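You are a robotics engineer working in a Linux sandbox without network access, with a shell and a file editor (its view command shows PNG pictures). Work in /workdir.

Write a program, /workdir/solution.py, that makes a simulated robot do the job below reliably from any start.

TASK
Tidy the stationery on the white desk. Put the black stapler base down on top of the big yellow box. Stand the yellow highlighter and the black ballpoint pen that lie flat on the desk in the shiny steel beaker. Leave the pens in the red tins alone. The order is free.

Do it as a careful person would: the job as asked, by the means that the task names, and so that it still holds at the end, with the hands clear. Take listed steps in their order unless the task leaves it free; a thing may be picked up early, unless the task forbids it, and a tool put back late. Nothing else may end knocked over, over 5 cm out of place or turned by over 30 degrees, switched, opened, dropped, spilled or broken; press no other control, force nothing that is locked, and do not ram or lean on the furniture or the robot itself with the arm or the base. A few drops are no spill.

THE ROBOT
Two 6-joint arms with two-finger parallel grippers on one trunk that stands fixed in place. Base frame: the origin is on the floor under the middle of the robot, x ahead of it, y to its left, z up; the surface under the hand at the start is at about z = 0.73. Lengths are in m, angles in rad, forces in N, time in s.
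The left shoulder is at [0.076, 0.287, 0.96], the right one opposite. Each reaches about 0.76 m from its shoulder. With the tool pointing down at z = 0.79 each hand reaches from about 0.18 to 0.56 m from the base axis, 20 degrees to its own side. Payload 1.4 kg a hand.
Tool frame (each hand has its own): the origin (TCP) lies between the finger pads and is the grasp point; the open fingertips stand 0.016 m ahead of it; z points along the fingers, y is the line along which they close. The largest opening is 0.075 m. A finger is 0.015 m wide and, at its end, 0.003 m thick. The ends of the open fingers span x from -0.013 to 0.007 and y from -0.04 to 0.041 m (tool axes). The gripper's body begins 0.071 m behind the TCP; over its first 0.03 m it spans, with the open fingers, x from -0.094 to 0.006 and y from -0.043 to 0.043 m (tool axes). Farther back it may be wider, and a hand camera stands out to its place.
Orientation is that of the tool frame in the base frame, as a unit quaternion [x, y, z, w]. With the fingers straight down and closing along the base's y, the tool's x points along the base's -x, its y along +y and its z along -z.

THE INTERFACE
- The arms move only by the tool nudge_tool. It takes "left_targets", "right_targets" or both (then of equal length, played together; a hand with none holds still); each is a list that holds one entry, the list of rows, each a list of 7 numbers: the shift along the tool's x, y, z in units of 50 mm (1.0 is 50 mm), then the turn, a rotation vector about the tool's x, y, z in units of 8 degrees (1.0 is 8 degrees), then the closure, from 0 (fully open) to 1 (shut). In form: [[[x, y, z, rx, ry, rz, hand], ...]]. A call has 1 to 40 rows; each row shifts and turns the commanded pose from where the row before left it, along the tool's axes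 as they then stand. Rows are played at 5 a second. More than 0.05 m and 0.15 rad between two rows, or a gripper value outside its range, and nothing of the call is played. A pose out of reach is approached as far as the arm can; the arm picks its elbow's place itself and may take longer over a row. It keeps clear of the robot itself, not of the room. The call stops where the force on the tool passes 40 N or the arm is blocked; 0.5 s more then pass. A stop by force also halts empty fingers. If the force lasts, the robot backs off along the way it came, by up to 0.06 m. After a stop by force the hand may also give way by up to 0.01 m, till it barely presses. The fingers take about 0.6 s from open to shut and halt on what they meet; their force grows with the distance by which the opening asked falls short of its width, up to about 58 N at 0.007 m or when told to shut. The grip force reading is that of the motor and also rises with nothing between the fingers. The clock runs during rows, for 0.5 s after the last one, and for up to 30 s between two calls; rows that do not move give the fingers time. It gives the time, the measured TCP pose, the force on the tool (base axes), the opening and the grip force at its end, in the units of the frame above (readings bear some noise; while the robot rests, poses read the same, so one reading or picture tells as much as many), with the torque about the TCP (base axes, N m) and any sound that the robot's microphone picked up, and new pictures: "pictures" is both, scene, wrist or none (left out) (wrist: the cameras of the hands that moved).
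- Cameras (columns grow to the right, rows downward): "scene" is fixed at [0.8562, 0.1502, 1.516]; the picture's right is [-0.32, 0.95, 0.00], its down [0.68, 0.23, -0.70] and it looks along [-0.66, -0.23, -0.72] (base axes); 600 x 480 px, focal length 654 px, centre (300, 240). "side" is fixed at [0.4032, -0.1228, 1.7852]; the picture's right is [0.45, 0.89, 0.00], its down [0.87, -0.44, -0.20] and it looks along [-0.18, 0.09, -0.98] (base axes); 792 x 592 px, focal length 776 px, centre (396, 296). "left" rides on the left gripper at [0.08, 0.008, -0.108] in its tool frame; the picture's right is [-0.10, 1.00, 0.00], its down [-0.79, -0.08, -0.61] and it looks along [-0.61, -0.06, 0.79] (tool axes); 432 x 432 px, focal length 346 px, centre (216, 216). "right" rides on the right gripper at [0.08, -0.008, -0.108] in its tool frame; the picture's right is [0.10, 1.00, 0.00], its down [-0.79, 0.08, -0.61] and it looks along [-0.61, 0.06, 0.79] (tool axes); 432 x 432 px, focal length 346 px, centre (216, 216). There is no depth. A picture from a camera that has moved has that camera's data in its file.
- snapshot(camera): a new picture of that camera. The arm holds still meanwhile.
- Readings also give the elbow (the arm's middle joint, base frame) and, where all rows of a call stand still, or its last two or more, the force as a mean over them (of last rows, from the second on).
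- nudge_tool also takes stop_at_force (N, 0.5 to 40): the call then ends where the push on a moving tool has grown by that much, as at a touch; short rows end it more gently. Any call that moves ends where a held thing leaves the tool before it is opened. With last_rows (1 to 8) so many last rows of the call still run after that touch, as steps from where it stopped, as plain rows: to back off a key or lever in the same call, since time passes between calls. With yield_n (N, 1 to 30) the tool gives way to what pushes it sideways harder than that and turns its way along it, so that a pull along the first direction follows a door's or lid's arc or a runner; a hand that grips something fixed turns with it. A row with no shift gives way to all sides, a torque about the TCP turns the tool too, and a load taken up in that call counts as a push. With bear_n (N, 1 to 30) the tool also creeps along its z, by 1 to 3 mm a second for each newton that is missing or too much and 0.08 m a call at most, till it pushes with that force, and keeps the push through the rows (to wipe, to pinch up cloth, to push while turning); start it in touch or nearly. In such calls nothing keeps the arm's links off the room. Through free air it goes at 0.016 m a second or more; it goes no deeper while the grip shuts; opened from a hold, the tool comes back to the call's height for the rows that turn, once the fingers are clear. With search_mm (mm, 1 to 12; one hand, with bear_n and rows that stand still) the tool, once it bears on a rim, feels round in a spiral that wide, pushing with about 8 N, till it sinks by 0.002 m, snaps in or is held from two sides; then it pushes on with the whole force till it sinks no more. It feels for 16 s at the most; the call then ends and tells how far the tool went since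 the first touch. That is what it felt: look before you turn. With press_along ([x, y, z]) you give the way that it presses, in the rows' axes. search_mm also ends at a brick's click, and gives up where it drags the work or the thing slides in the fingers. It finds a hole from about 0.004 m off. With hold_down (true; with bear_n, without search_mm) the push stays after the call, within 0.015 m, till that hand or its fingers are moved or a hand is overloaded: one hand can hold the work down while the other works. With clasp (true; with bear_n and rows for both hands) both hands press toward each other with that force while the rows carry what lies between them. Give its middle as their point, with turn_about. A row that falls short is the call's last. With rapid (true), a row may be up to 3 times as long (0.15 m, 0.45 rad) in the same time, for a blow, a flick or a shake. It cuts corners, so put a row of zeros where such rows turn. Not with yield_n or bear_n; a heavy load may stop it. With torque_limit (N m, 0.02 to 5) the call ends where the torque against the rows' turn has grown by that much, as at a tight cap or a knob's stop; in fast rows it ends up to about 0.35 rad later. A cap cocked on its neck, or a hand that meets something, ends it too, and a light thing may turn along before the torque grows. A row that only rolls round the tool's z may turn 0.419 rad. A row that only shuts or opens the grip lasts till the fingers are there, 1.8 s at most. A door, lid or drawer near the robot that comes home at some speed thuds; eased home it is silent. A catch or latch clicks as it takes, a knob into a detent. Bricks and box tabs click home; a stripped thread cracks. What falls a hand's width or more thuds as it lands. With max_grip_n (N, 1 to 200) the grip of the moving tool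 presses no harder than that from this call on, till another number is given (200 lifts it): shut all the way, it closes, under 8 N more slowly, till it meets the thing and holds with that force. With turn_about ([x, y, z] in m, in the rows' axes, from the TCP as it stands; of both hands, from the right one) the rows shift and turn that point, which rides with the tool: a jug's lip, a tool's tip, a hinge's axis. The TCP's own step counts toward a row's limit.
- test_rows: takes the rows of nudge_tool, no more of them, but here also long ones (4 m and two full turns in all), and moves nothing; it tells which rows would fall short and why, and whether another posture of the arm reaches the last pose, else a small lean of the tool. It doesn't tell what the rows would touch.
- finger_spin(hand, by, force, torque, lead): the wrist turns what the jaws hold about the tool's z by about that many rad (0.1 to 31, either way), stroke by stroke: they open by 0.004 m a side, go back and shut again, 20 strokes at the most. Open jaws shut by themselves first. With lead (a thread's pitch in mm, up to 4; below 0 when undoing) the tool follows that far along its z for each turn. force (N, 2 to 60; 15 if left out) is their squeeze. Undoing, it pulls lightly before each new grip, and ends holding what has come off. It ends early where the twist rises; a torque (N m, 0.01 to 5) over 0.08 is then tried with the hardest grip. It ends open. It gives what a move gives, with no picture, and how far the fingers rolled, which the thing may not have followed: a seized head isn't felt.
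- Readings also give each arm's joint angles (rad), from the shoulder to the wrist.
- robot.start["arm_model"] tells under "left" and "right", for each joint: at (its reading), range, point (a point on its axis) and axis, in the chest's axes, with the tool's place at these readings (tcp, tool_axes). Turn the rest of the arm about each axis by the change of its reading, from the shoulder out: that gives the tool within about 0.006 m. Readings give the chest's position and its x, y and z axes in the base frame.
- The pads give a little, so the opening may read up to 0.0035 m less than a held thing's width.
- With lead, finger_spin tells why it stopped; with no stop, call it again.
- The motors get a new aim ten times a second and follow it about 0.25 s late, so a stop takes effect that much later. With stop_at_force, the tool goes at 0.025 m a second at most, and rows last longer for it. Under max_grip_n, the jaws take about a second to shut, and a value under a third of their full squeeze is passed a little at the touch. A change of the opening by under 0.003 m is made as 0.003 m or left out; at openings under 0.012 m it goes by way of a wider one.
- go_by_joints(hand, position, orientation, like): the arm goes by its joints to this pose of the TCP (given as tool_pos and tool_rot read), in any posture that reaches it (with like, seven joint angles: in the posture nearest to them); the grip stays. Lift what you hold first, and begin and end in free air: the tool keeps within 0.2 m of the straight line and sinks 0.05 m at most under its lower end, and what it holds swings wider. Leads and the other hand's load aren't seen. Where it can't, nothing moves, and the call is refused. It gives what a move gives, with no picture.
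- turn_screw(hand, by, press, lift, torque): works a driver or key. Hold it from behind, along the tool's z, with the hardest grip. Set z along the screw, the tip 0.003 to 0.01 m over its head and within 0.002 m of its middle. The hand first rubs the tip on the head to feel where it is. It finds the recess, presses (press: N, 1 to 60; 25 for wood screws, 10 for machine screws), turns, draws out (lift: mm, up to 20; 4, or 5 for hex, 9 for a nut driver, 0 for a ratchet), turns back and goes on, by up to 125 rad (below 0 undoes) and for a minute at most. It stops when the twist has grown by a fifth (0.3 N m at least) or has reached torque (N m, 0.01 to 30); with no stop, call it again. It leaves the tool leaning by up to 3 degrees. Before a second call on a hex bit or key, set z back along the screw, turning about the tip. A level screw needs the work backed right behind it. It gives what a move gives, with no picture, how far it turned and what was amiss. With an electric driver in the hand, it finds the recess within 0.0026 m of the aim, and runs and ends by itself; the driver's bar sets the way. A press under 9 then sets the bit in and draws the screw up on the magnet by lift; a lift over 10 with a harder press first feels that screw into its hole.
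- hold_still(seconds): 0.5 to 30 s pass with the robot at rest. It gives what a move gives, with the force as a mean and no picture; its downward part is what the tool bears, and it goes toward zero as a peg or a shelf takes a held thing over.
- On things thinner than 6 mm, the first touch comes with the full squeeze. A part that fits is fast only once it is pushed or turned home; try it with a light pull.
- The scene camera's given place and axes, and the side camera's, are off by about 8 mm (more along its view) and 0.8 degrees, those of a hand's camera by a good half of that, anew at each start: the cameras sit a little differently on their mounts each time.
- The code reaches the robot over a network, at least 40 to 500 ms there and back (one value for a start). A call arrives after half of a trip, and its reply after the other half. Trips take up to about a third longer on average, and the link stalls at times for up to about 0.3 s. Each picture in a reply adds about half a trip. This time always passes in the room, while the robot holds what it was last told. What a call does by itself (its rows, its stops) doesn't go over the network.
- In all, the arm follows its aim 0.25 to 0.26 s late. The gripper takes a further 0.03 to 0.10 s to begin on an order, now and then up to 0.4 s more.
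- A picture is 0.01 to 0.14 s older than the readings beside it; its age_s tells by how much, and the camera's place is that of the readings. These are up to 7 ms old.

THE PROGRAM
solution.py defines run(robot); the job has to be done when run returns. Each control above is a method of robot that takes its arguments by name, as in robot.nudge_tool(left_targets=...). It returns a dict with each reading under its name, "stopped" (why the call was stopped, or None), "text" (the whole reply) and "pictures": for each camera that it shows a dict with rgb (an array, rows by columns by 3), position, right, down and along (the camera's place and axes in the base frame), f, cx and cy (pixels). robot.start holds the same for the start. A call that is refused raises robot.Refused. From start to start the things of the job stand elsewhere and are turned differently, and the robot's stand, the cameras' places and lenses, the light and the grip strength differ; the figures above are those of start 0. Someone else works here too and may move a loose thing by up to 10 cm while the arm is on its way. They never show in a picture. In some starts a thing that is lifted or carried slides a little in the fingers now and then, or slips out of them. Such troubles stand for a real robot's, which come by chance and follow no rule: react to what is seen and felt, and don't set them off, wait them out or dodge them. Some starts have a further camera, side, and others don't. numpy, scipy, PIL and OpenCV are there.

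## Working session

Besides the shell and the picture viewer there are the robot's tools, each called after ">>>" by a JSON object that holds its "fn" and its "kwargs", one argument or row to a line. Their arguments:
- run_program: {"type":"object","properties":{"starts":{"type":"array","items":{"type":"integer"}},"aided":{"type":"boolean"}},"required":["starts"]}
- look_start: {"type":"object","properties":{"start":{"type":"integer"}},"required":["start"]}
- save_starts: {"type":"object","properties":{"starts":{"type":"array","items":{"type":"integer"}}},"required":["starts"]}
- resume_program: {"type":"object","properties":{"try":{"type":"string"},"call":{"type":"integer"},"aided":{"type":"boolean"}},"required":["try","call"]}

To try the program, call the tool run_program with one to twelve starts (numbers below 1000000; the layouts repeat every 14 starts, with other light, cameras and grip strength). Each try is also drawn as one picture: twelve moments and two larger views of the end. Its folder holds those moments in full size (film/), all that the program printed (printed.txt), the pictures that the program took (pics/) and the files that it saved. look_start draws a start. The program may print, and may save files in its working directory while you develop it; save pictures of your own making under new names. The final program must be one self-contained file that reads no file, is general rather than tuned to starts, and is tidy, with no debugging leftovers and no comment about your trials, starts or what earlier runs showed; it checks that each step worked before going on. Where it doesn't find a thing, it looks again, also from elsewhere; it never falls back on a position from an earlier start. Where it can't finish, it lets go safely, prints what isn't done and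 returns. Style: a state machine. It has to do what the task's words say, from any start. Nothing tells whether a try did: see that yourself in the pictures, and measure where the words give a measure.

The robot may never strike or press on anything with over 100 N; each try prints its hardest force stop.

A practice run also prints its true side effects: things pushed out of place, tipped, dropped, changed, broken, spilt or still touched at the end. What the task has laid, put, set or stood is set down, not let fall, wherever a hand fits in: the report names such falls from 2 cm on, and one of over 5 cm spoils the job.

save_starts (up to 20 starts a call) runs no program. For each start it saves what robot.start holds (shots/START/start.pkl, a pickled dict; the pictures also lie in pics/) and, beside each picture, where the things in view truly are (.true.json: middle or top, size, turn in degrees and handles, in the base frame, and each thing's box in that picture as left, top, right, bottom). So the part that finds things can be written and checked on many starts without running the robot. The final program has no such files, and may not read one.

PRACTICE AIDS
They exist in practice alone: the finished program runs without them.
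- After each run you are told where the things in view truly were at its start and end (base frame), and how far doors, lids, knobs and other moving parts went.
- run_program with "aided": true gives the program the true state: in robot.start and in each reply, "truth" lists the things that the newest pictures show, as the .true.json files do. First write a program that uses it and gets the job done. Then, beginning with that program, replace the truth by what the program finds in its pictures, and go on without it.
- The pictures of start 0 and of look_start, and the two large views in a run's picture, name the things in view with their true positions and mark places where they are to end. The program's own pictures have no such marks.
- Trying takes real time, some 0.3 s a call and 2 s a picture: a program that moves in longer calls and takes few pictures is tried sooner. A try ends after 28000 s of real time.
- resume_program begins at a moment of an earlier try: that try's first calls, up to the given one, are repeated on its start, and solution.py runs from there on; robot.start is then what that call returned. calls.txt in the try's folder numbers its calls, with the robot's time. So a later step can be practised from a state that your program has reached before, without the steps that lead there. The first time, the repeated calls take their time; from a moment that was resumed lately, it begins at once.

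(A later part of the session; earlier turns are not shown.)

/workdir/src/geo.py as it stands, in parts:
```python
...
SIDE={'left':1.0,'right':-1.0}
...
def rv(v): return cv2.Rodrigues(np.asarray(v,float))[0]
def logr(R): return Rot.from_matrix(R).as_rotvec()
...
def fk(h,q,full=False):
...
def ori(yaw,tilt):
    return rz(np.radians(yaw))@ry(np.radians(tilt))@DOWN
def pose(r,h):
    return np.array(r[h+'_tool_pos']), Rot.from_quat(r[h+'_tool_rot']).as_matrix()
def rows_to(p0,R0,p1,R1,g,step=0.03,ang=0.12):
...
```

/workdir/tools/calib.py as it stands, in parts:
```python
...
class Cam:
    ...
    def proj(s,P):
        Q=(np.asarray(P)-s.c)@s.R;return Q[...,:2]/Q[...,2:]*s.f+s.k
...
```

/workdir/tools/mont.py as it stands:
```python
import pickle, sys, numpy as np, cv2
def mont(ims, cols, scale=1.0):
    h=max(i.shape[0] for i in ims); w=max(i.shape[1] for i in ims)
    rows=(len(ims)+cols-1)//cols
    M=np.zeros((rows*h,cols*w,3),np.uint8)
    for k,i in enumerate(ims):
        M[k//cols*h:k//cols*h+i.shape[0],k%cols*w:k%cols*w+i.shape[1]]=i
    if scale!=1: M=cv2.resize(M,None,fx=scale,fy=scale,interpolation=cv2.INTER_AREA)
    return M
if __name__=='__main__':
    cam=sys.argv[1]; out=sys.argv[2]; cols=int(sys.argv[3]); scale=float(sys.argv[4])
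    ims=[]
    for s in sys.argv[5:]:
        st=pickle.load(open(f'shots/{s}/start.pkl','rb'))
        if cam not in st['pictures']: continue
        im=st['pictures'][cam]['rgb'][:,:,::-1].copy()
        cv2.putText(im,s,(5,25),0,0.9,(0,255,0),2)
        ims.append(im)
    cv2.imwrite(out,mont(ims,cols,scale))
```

```bash
cd /workdir && cat > tools/fitarm2.py <<'E'
from calib import *
def model(h,e,th,mode):
    q=e['q'];p,R,P,A=fk(h,q,True)
    dq=th[:6].copy()
    com=[(P[1]+P[2])/2,(P[2]+P[3])/2,P[4],p-R@[0.044,0,0.09]];ms=[1.,0.8,0.4,0.6];first=[1,2,3,5]
    tau=np.array([sum(np.cross(c-P[j],[0,0,-9.8*m])@A[j] for c,m,f in zip(com,ms,first) if f>=j) for j in range(6)])
    if 'g' in mode: dq=dq+th[12:18]*tau
    p2,R2=fk(h,q+dq)
    if 's' in mode: p2=fk(h,q+th[24:30])[0]
    if 'B' in mode: p2=p2+th[18:21]*3
    if 'R' in mode: p2=P[0]+rv(th[21:24]*3)@(p2-P[0]);R2=rv(th[21:24]*3)@R2
    if 'L' in mode: p2=p2+sum(t*(b-a)/np.linalg.norm(b-a) for t,a,b in zip(th[24:27],P[1:4],P[2:5]))
    cam=Cam(dict(e['pic'],rgb=None))
    c=p2+R2@(R.T@(cam.c-p)+th[6:9]);Rc=R2@rv(th[9:12])@R.T@cam.R
    return np.r_[c-cam.c,logr(Rc@cam.R.T)],p2-p
for run,h in (('6','right'),('4','left'),('9','left'),('4','right'),('6','left')):
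        D=pickle.load(open('runs/003_start'+run+'/pnp.pkl','rb'))
        E=[e for e in D if e['h']==h and e['sd'][:3].max()<0.005 and e['m']<0.2]
        for mode in ('s','B','BR','L','gB'):
            def raw(th):
                o=[]
                for e in E:
                    d=model(h,e,th,mode)[0]-e['x'];c=e['pic']['position'];t=e['p']+e['R'][:,2]*0.12
                    o.append(np.r_[d[:3]+np.cross(d[3:],t-c),d[3:]])
                return np.array(o)
            pr=np.r_[[.1]*6,[.008]*3,[.008]*3,[.02]*6,[.01]*6,[.02]*6]
            o=least_squares(lambda th:np.r_[(raw(th)/[.001,.001,.0015,.004,.004,.004]).ravel(),th/pr],np.zeros(30),loss='soft_l1',x_scale=0.01,max_nfev=15)
            r=raw(o.x);th=o.x;tcp=np.array([model(h,e,th,mode)[1] for e in E])*1e3
            print(run,h[0],mode.ljust(2),'rms',(r[:,:3].std(0)*1e3).round(1),np.degrees(r[:,3:].std(0)).round(2),'dq',np.degrees(th[:6]).round(1),'cam',(th[6:9]*1e3).round(1),'tcp',tcp.mean(0).round(1),tcp.std(0).round(1),
              {'s':np.degrees(th[24:30]).round(1),'B':(th[18:21]*3e3).round(1),'BR':np.degrees(th[21:24]*3).round(1),'L':(th[24:27]*1e3).round(1),'gB':np.degrees(th[13:18]).round(2)}[mode])
E
python3 tools/fitarm2.py
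```

```text
6 r s  rms [1.2 1.2 2.7] [0.15 0.09 0.16] dq [ 0.  -1.3 -1.3 -1.3  1.2  6.2] cam [-0.7  3.4 -2.3] tcp [ 1.2  2.3 -2.5] [0.8 1.5 1.2] [ 1.2  1.3 -1.   0.5  1.8  0.1]
6 r B  rms [1.  1.  1.5] [0.13 0.11 0.16] dq [-0.4 -0.2 -0.2 -3.7  1.   5.5] cam [-3.2 -2.5  6.7] tcp [-6.   3.4  4.5] [2.4 4.8 2.3] [-20.3   1.6   0.6]
6 r BR rms [0.8 0.8 1. ] [0.13 0.13 0.17] dq [-0.1  0.4 -0.8 -2.9  0.6  4.6] cam [-3.1  0.3  5.4] tcp [-5.   3.1  3.6] [1.7 4.5 2.3] [-0.3 -0.9 -0.1]
6 r L  rms [0.9 0.9 3.1] [0.21 0.19 0.16] dq [ 0.8  0.  -0.6 -3.5  1.3  4.7] cam [-1.1  3.5 -6.1] tcp [ 0.1  4.3 -5.8] [2.  1.8 3.8] [ -1.  -16.5  10.3]
6 r gB rms [0.9 0.9 1.2] [0.13 0.13 0.16] dq [-0.2 -0.4 -0.3 -3.6  1.1  5.8] cam [-3.2 -2.6  5.8] tcp [-5.7  3.6  3.8] [2.4 4.7 2.5] [ 0.05  0.01  0.17 -0.86  0.  ]
4 l s  rms [1.4 1.3 2.2] [0.2  0.27 0.2 ] dq [-0.4 -1.1 -1.1 -1.1 -1.5  1.1] cam [  7.7  -1.9 -20.2] tcp [ 2.2 -3.6 -6.1] [1.4 1.  2.3] [-0.4  1.5 -0.4 -0.5 -1.8  0.1]
4 l B  rms [1.  0.7 1.8] [0.2  0.28 0.2 ] dq [-0.3  0.7 -0.9 -3.  -1.5  1.2] cam [  6.3  -0.3 -10. ] tcp [-1.  -3.3  3.2] [1.7 4.2 2.7] [-15.4   3.9   3.3]
4 l BR rms [1.1 0.8 1.8] [0.12 0.27 0.2 ] dq [-0.4 -0.  -0.8 -3.  -1.4  1.1] cam [ 6.7 -0.6 -9.4] tcp [-0.9 -3.3  3.7] [1.5 4.1 2.6] [0.  0.7 0. ]
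4 l L  rms [1.  1.2 2.4] [0.2  0.29 0.2 ] dq [-0.3  1.7 -1.1 -3.9 -1.5  1.3] cam [  7.8  -1.  -21.5] tcp [ 2.  -4.2 -7.7] [1.5 1.4 3.5] [ -0.1 -17.7   4.4]
4 l gB rms [0.7 0.7 1.5] [0.11 0.24 0.21] dq [-0.4  0.6 -1.1 -3.2 -1.5  1.1] cam [ 6.3 -0.3 -6. ] tcp [-1.5 -3.   7.2] [1.8 4.6 3. ] [0.04 0.06 1.38 1.28 0.  ]
9 l s  rms [1.7 3.6 2.8] [0.16 0.15 0.22] dq [-0.5  1.6  1.6  1.6  0.3 -0.3] cam [ 7.5  0.7 -0.2] tcp [-0.8  5.7  2.9] [1.8 0.5 1.2] [-0.5  0.8 -1.8  2.5  0.9 -0. ]
9 l B  rms [0.6 1.  1.2] [0.17 0.14 0.23] dq [-0.3  0.4  0.8  3.7  0.2 -0. ] cam [10.  -1.5 -8.3] tcp [ 2.8  4.5 -4.1] [2.  5.  2.9] [20.  -2.6  1.4]
9 l BR rms [0.9 1.  1.2] [0.16 0.16 0.22] dq [-0.1  0.8  1.5  2.8  0.3 -0.1] cam [ 9.8 -1.1 -7.1] tcp [ 2.5  4.7 -2.8] [2.2 4.7 2.9] [-0.1 -0.2  0.3]
9 l L  rms [0.9 1.9 2.6] [0.16 0.18 0.22] dq [-1.1  2.3 -1.4  4.1  0.4 -0.8] cam [ 8.1  0.2 13.2] tcp [-0.7  7.9 16.5] [2.5 1.4 4.4] [  7.7   8.4 -16.4]
9 l gB rms [0.4 1.  1.2] [0.17 0.12 0.22] dq [-0.3  0.7 -1.4  3.9  0.3 -0.1] cam [10.  -1.4 -5.7] tcp [ 2.5  4.9 -1.5] [2.  4.6 3.1] [ 0.    0.47  0.4  -0.3  -0.  ]
4 r s  rms [2.  1.3 1.8] [0.11 0.19 0.14] dq [-0.9 -0.1 -0.1 -0.1 -0.9 -1.5] cam [-1.8  2.   9.3] tcp [-0.9  1.8 -4.3] [0.6 1.1 2. ] [-0.6  0.8 -0.1  0.3 -2.   0.1]
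4 r B  rms [2.1 1.2 1.8] [0.11 0.2  0.15] dq [-0.7  0.4 -0.3 -0.4 -0.9 -1.3] cam [-2.6  2.9 13.9] tcp [-1.8 -0.1 -0. ] [0.4 1.  1.1] [-5.5  1.5  0.3]
4 r BR rms [2.3 1.  1.3] [0.14 0.18 0.12] dq [-0.4  0.3  0.  -0.6 -1.4 -0.9] cam [-2.4  2.7 13.6] tcp [-1.6  0.2 -0.3] [0.8 0.8 1.8] [-0.7 -0.3 -0. ]
4 r L  rms [2.1 1.3 1.6] [0.15 0.21 0.15] dq [-0.3  0.6 -0.2 -0.7 -0.9 -0.9] cam [-2.4  3.7 10.5] tcp [-0.3  0.2 -2.9] [0.6 0.6 1.8] [-0.3 -5.   1. ]
4 r gB rms [2.2 1.2 1.8] [0.11 0.2  0.15] dq [-0.7  0.2  0.3 -0.4 -1.  -1.3] cam [-2.6  2.9 14. ] tcp [-1.8 -0.2  0.1] [0.4 0.9 1.2] [ 0.01 -0.18  0.43  0.09  0.  ]
6 l s  rms [1.6 1.2 1.3] [0.24 0.27 0.22] dq [ 0.3  0.4  0.4  0.4  1.6 -1.6] cam [-1.5 -3.6  2.3] tcp [ 1.7 -0.2  2.4] [0.7 1.3 1.4] [ 0.9  1.1 -1.7  1.5  1.8  0. ]
6 l B  rms [0.9 1.2 1.5] [0.23 0.27 0.22] dq [ 0.3  0.3 -0.7  1.6  1.6 -1.5] cam [-1.  -4.5 -2. ] tcp [ 3.2  0.2 -1.8] [1.2 1.3 1.3] [ 4.7 -3.8 -4.1]
6 l BR rms [0.9 1.2 1.4] [0.22 0.26 0.22] dq [ 0.3  0.8 -0.7  1.4  1.6 -1.6] cam [-1.4 -4.5 -2.6] tcp [ 3.1  0.2 -2.2] [1.3 1.2 1.4] [-0.2 -0.4 -0. ]
6 l L  rms [1.1 1.2 1.2] [0.26 0.27 0.22] dq [ 0.7  1.5 -1.   0.6  1.5 -1.2] cam [-1.9 -4.9  4.1] tcp [2.  0.7 4.3] [1.1 1.5 1.6] [ 2.8 -0.6 -4.2]
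6 l gB rms [0.6 1.  1.2] [0.27 0.18 0.22] dq [ 0.3  0.4 -1.1  1.1  1.5 -1.6] cam [-1.2 -4.5 -0.1] tcp [2.9 0.1 0.2] [1.3 1.3 1.4] [ 0.05  0.09  1.31 -0.47  0.  ]
```

```bash
cd /workdir
cat > tools/crops.py <<'E'
from calib import *
from mont import mont
ims=[]
def crop(cam,t,half,up=0.01):
    c=np.array(t['centre'])+[0,0,up];u=cam.proj(c);d=((c-cam.c)@cam.R)[2];r=half*cam.f/d
    M=np.array([[r/150,0,u[0]-r],[0,r/150,u[1]-r]])
    im=cv2.warpAffine(cam.rgb,M,(300,300),flags=cv2.INTER_CUBIC|cv2.WARP_INVERSE_MAP)
    return (255*(im/255.)**0.65).astype(np.uint8)[:,:,::-1]
def T(s,c,n): return [t for t in json.load(open(f'shots/{s}/pics/000_{c}.true.json'))['things'] if t['name']==n][0]
def C(s,c): return Cam(pickle.load(open(f'shots/{s}/start.pkl','rb'))['pictures'][c])
for s,c in ((16,'scene'),(2,'scene'),(14,'scene'),(2,'side'),(5,'left'),(3,'left')): ims.append(crop(C(s,c),T(s,c,'stapler'),0.105))
for s,c in ((16,'scene'),(0,'scene'),(14,'scene'),(2,'side'),(7,'left'),(0,'right')): ims.append(crop(C(s,c),T(s,c,'steel beaker'),0.09,0))
for s,c,n in ((7,'right','highlighter'),(8,'right','highlighter'),(16,'scene','highlighter'),(0,'left','ballpoint pen'),(13,'scene','ballpoint pen'),(2,'side','ballpoint pen')): ims.append(crop(C(s,c),T(s,c,n),0.085,0))
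cv2.imwrite('view/a.png',mont(ims,6))
E
python3 tools/crops.py
```

```text
(no output)
```

View /workdir/view/a.png

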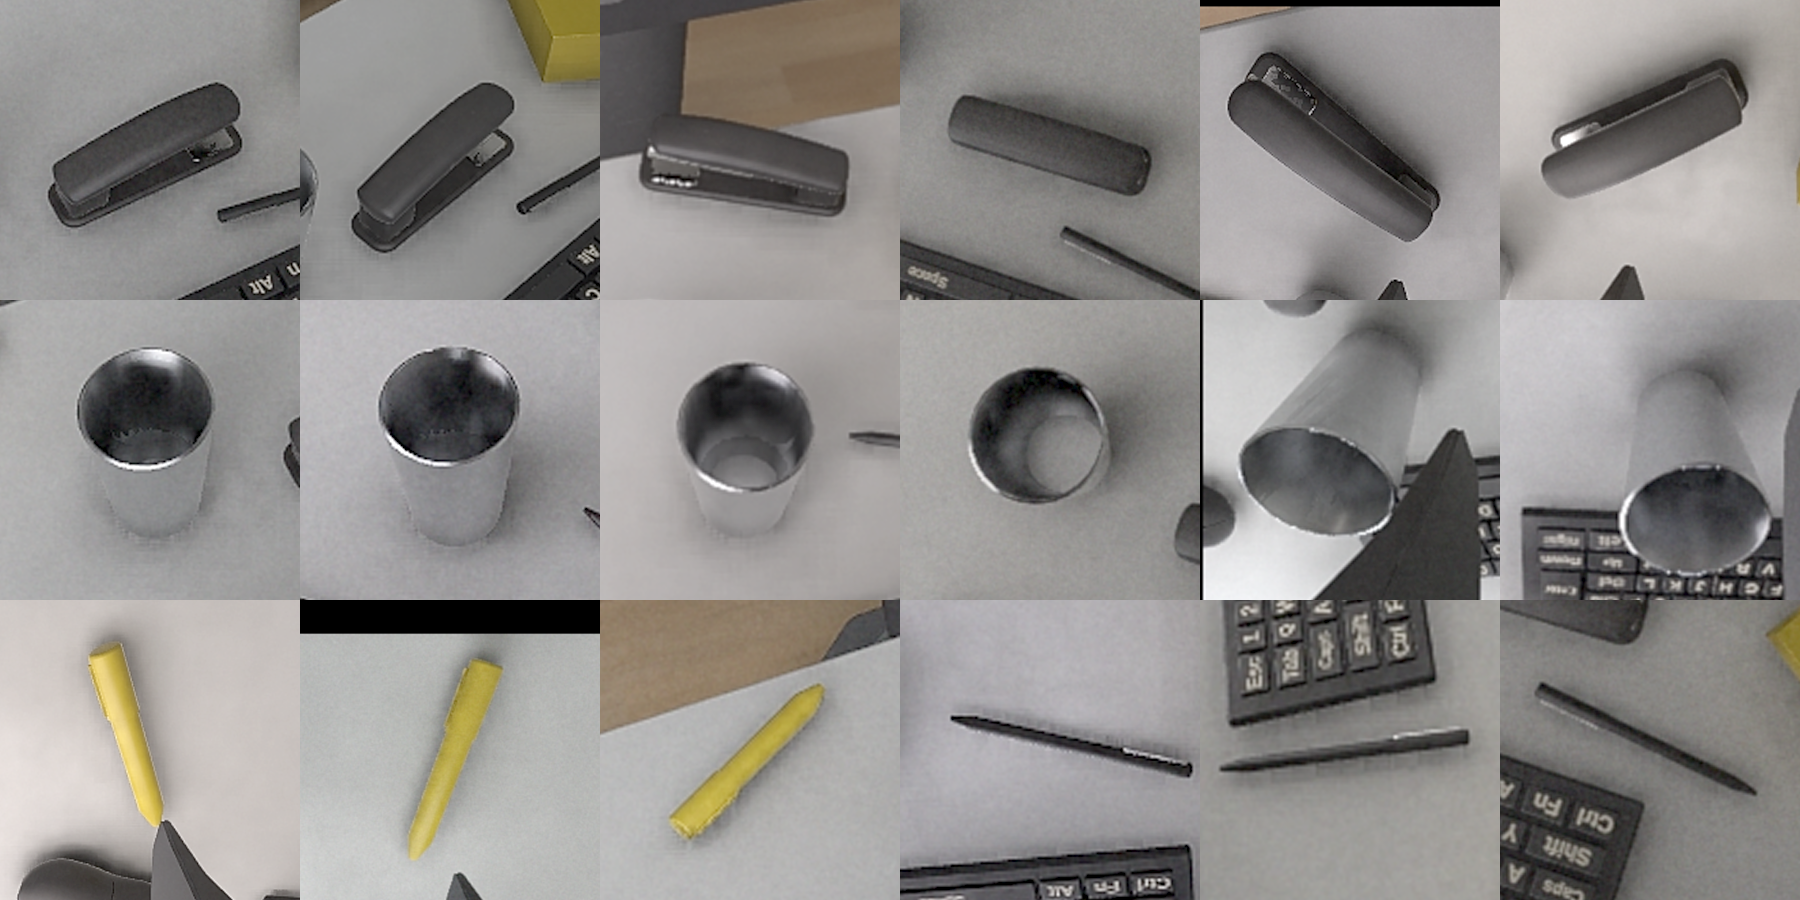

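>>> {"fn": "save_starts", "kwargs": {
  "starts": [20,21,22,23,24,25,26,27,28,29,30,31,32,33,34,35,36,37,38,39]
}}

```text
shots/20: start.pkl, pics/000_scene.true.json, pics/000_right.true.json, pics/000_left.true.json, pics/000_side.true.json
shots/21: start.pkl, pics/000_scene.true.json, pics/000_right.true.json, pics/000_left.true.json, pics/000_side.true.json
shots/22: start.pkl, pics/000_scene.true.json, pics/000_right.true.json, pics/000_left.true.json, pics/000_side.true.json
shots/23: start.pkl, pics/000_scene.true.json, pics/000_right.true.json, pics/000_left.true.json, pics/000_side.true.json
shots/24: start.pkl, pics/000_scene.true.json, pics/000_right.true.json, pics/000_left.true.json, pics/000_side.true.json
shots/25: start.pkl, pics/000_scene.true.json, pics/000_right.true.json, pics/000_left.true.json, pics/000_side.true.json
shots/26: start.pkl, pics/000_scene.true.json, pics/000_right.true.json, pics/000_left.true.json, pics/000_side.true.json
shots/27: start.pkl, pics/000_scene.true.json, pics/000_right.true.json, pics/000_left.true.json, pics/000_side.true.json
shots/28: start.pkl, pics/000_scene.true.json, pics/000_right.true.json, pics/000_left.true.json, pics/000_side.true.json
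shots/29: start.pkl, pics/000_scene.true.json, pics/000_right.true.json, pics/000_left.true.json, pics/000_side.true.json
shots/30: start.pkl, pics/000_scene.true.json, pics/000_right.true.json, pics/000_left.true.json, pics/000_side.true.json
shots/31: start.pkl, pics/000_scene.true.json, pics/000_right.true.json, pics/000_left.true.json, pics/000_side.true.json
shots/32: start.pkl, pics/000_scene.true.json, pics/000_right.true.json, pics/000_left.true.json, pics/000_side.true.json
shots/33: start.pkl, pics/000_scene.true.json, pics/000_right.true.json, pics/000_left.true.json, pics/000_side.true.json
shots/34: start.pkl, pics/000_scene.true.json, pics/000_right.true.json, pics/000_left.true.json, pics/000_side.true.json
shots/35: start.pkl, pics/000_scene.true.json, pics/000_right.true.json, pics/000_left.true.json, pics/000_side.true.json
shots/36: start.pkl, pics/000_scene.true.json, pics/000_right.true.json, pics/000_left.true.json, pics/000_side.true.json
shots/37: start.pkl, pics/000_scene.true.json, pics/000_right.true.json, pics/000_left.true.json, pics/000_side.true.json
shots/38: start.pkl, pics/000_scene.true.json, pics/000_right.true.json, pics/000_left.true.json, pics/000_side.true.json
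shots/39: start.pkl, pics/000_scene.true.json, pics/000_right.true.json, pics/000_left.true.json, pics/000_side.true.json
```

```bash
cd /workdir && cat > solution.py <<'E'
import sys; sys.path.insert(0,'/workdir/src')
from geo import *
import pickle
def run(robot):
    LOG=[dict(tag='start',r=robot.start)]
    cmd={h:pose(robot.start,h) for h in SIDE}
    def go(h,p1,R1,g=0,pic='both',tag='go',extra=()):
        rows=rows_to(*cmd[h],np.array(p1),R1,g)+[[0,0,0,0,0,0,g]]*2
        r=robot.nudge_tool(**{h+'_targets':[rows]},pictures=pic)
        cmd[h]=(np.array(p1),R1)
        for c in extra:
            r['pictures'].update(robot.snapshot(camera=c)['pictures'])
        s=[l for l in r['text'].split('\n') if 'reach' in l or 'short' in l]
        if s or r['stopped']: print(len(LOG),s,r['stopped'])
        LOG.append(dict(tag=tag,r=r,hand=h,p=p1,R=R1))
    go('left',[0.30,0.36,0.98],ori(0,-10),pic='none')
    go('left',[0.36,0.22,0.93],ori(-75,-15),pic='none')
    for g in (0,0.5,0.85):
        go('right',[0.40,-0.14,0.88],ori(0,0),g,extra=['left','side'])
    go('right',[0.40,-0.14,0.88],ori(90,0),0,extra=['left','side'])
    go('right',[0.40,-0.14,0.88],ori(90,0),0.85,extra=['left','side'])
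    go('right',[0.40,-0.14,0.88],ori(0,0),0.85,pic='none')
    go('right',[0.42,-0.10,0.90],ori(0,-55),0.85,extra=['left','side'])
    go('right',[0.42,-0.10,0.90],ori(0,0),0.85,pic='none')
    go('right',[0.36,-0.14,0.88],ori(-70,0),0,extra=['left','side'])
    pickle.dump(LOG,open('log.pkl','wb'))
E
```

```text
(no output)
```

>>> {"fn": "run_program", "kwargs": {
  "starts": [2],
  "aided": true
}}

```text
start 2: the program ran to its end; ended at 34 s after 25 calls; force stops 0; side effects: none; picture: runs/005_start2/film.png
truly, at the start (base frame, m): stapler middle [0.522, 0.042, 0.746], turned -86.0 degrees; photo paper box middle [0.46, 0.27, 0.755], turned -32.0 degrees; highlighter middle [0.382, -0.228, 0.739], turned -58.0 degrees; steel beaker middle [0.508, -0.117, 0.785], turned 60.0 degrees; ballpoint pen middle [0.582, 0.141, 0.735], turned -95.0 degrees; stapler arm middle [0.522, 0.04, 0.771], turned to -0.0 degrees (shut 0.0, open 9.0)
truly, at the end (base frame, m): stapler middle [0.522, 0.042, 0.746], turned -86.0 degrees; photo paper box middle [0.46, 0.27, 0.755], turned -32.0 degrees; highlighter middle [0.382, -0.228, 0.739], turned -58.0 degrees; steel beaker middle [0.508, -0.117, 0.785], turned 60.0 degrees; ballpoint pen middle [0.582, 0.141, 0.735], turned -95.0 degrees; stapler arm middle [0.522, 0.04, 0.771], turned to -0.0 degrees (shut 0.0, open 9.0); keyboard right key middle [0.642, -0.126, 0.743], slid to -0.0 (shut 0.0, open 0.003); keyboard left key middle [0.641, -0.088, 0.743], slid to -0.0 (shut 0.0, open 0.003); keyboard down key middle [0.663, -0.126, 0.743], slid to -0.0 (shut 0.0, open 0.003); keyboard up key middle [0.662, -0.087, 0.743], slid to -0.0 (shut 0.0, open 0.003); keyboard space key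 middle [0.638, -0.006, 0.743], slid to -0.0 (shut 0.0, open 0.003); keyboard dot key middle [0.661, -0.054, 0.743], slid to -0.0 (shut 0.0, open 0.003); computer mouse middle [0.64, -0.29, 0.749], turned -10.0 degrees; keyboard m key middle [0.66, -0.03, 0.743], slid to -0.0 (shut 0.0, open 0.003); keyboard ctrl key middle [0.634, 0.128, 0.743], slid to -0.0 (shut 0.0, open 0.003); keyboard n key middle [0.659, -0.01, 0.743], slid to -0.0 (shut 0.0, open 0.003)
truly, parts that move: stapler arm turns from 0 (shut) to 9 (open) degrees: -0 at the start, -0 to -0 on the way, -0 at the end; keyboard ctrl key slides from 0 (shut) to 3 (open) mm: -0 at the start, -0 to -0 on the way, -0 at the end; keyboard fn key slides from 0 (shut) to 3 (open) mm: -0 at the start, -0 to -0 on the way, -0 at the end; keyboard shift key slides from 0 (shut) to 3 (open) mm: -0 at the start, -0 to -0 on the way, -0 at the end; keyboard alt key slides from 0 (shut) to 3 (open) mm: -0 at the start, -0 to -0 on the way, -0 at the end; keyboard y key slides from 0 (shut) to 3 (open) mm: -0 at the start, -0 to -0 on the way, -0 at the end; keyboard caps key slides from 0 (shut) to 3 (open) mm: -0 at the start, -0 to -0 on the way, -0 at the end; keyboard x key slides from 0 (shut) to 3 (open) mm: -0 at the start, -0 to -0 on the way, -0 at the end
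```

```bash
cd /workdir && cat > tools/grip.py <<'E'
from calib import *
from mont import mont
L=pickle.load(open('runs/005_start2/log.pkl','rb'))
def block(x,y,z): return np.array([[a,b,c] for a in x for b in y for c in z])
def parts(w):
    o=[]
    for s in (1,-1):
        f=np.array([[.007,0,.016],[-.013,0,.016],[.007,.003,.016],[-.013,.003,.016],[.004,0,-.06],[-.085,0,-.06],[-.085,.02,-.06],[-.045,.028,-.06]])
        f[:,1]=s*(f[:,1]+w/2);o.append(f)
    o.append(block((-.094,.006),(-.05,.05),(-.06,-.101)))
    o.append(block((-.076,-.012),(-.032,.032),(-.1,-.2)))
    o.append(block((.068,.095),(-.022,.006),(-.105,-.135)))
    return o
ims=[]
for i in (3,5,6,7,9,11):
    r=L[i]['r'];p,R=pose(r,'right')
    for c in ('scene','left'):
        cam=Cam(r['pictures'][c]);m=p+R@[-.02,0,-.09];u=cam.proj(m);k=0.17*cam.f/((m-cam.c)@cam.R)[2]/220
        M=np.array([[k,0,u[0]-k*220],[0,k,u[1]-k*220]])
        im=cv2.warpAffine(cam.rgb,M,(440,440),flags=cv2.INTER_CUBIC|cv2.WARP_INVERSE_MAP)
        im=(255*(im/255.)**0.5).astype(np.uint8)[:,:,::-1].copy()
        for P in parts(r['right_width']):
            v=(cam.proj(P@R.T+p)-M[:,2])/k
            cv2.polylines(im,[cv2.convexHull(v.astype(np.int32))],True,(0,255,0),1)
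        ims.append(im)
cv2.imwrite('view/a.png',mont(ims,4))
E
python3 tools/grip.py
```

```text
(no output)
```

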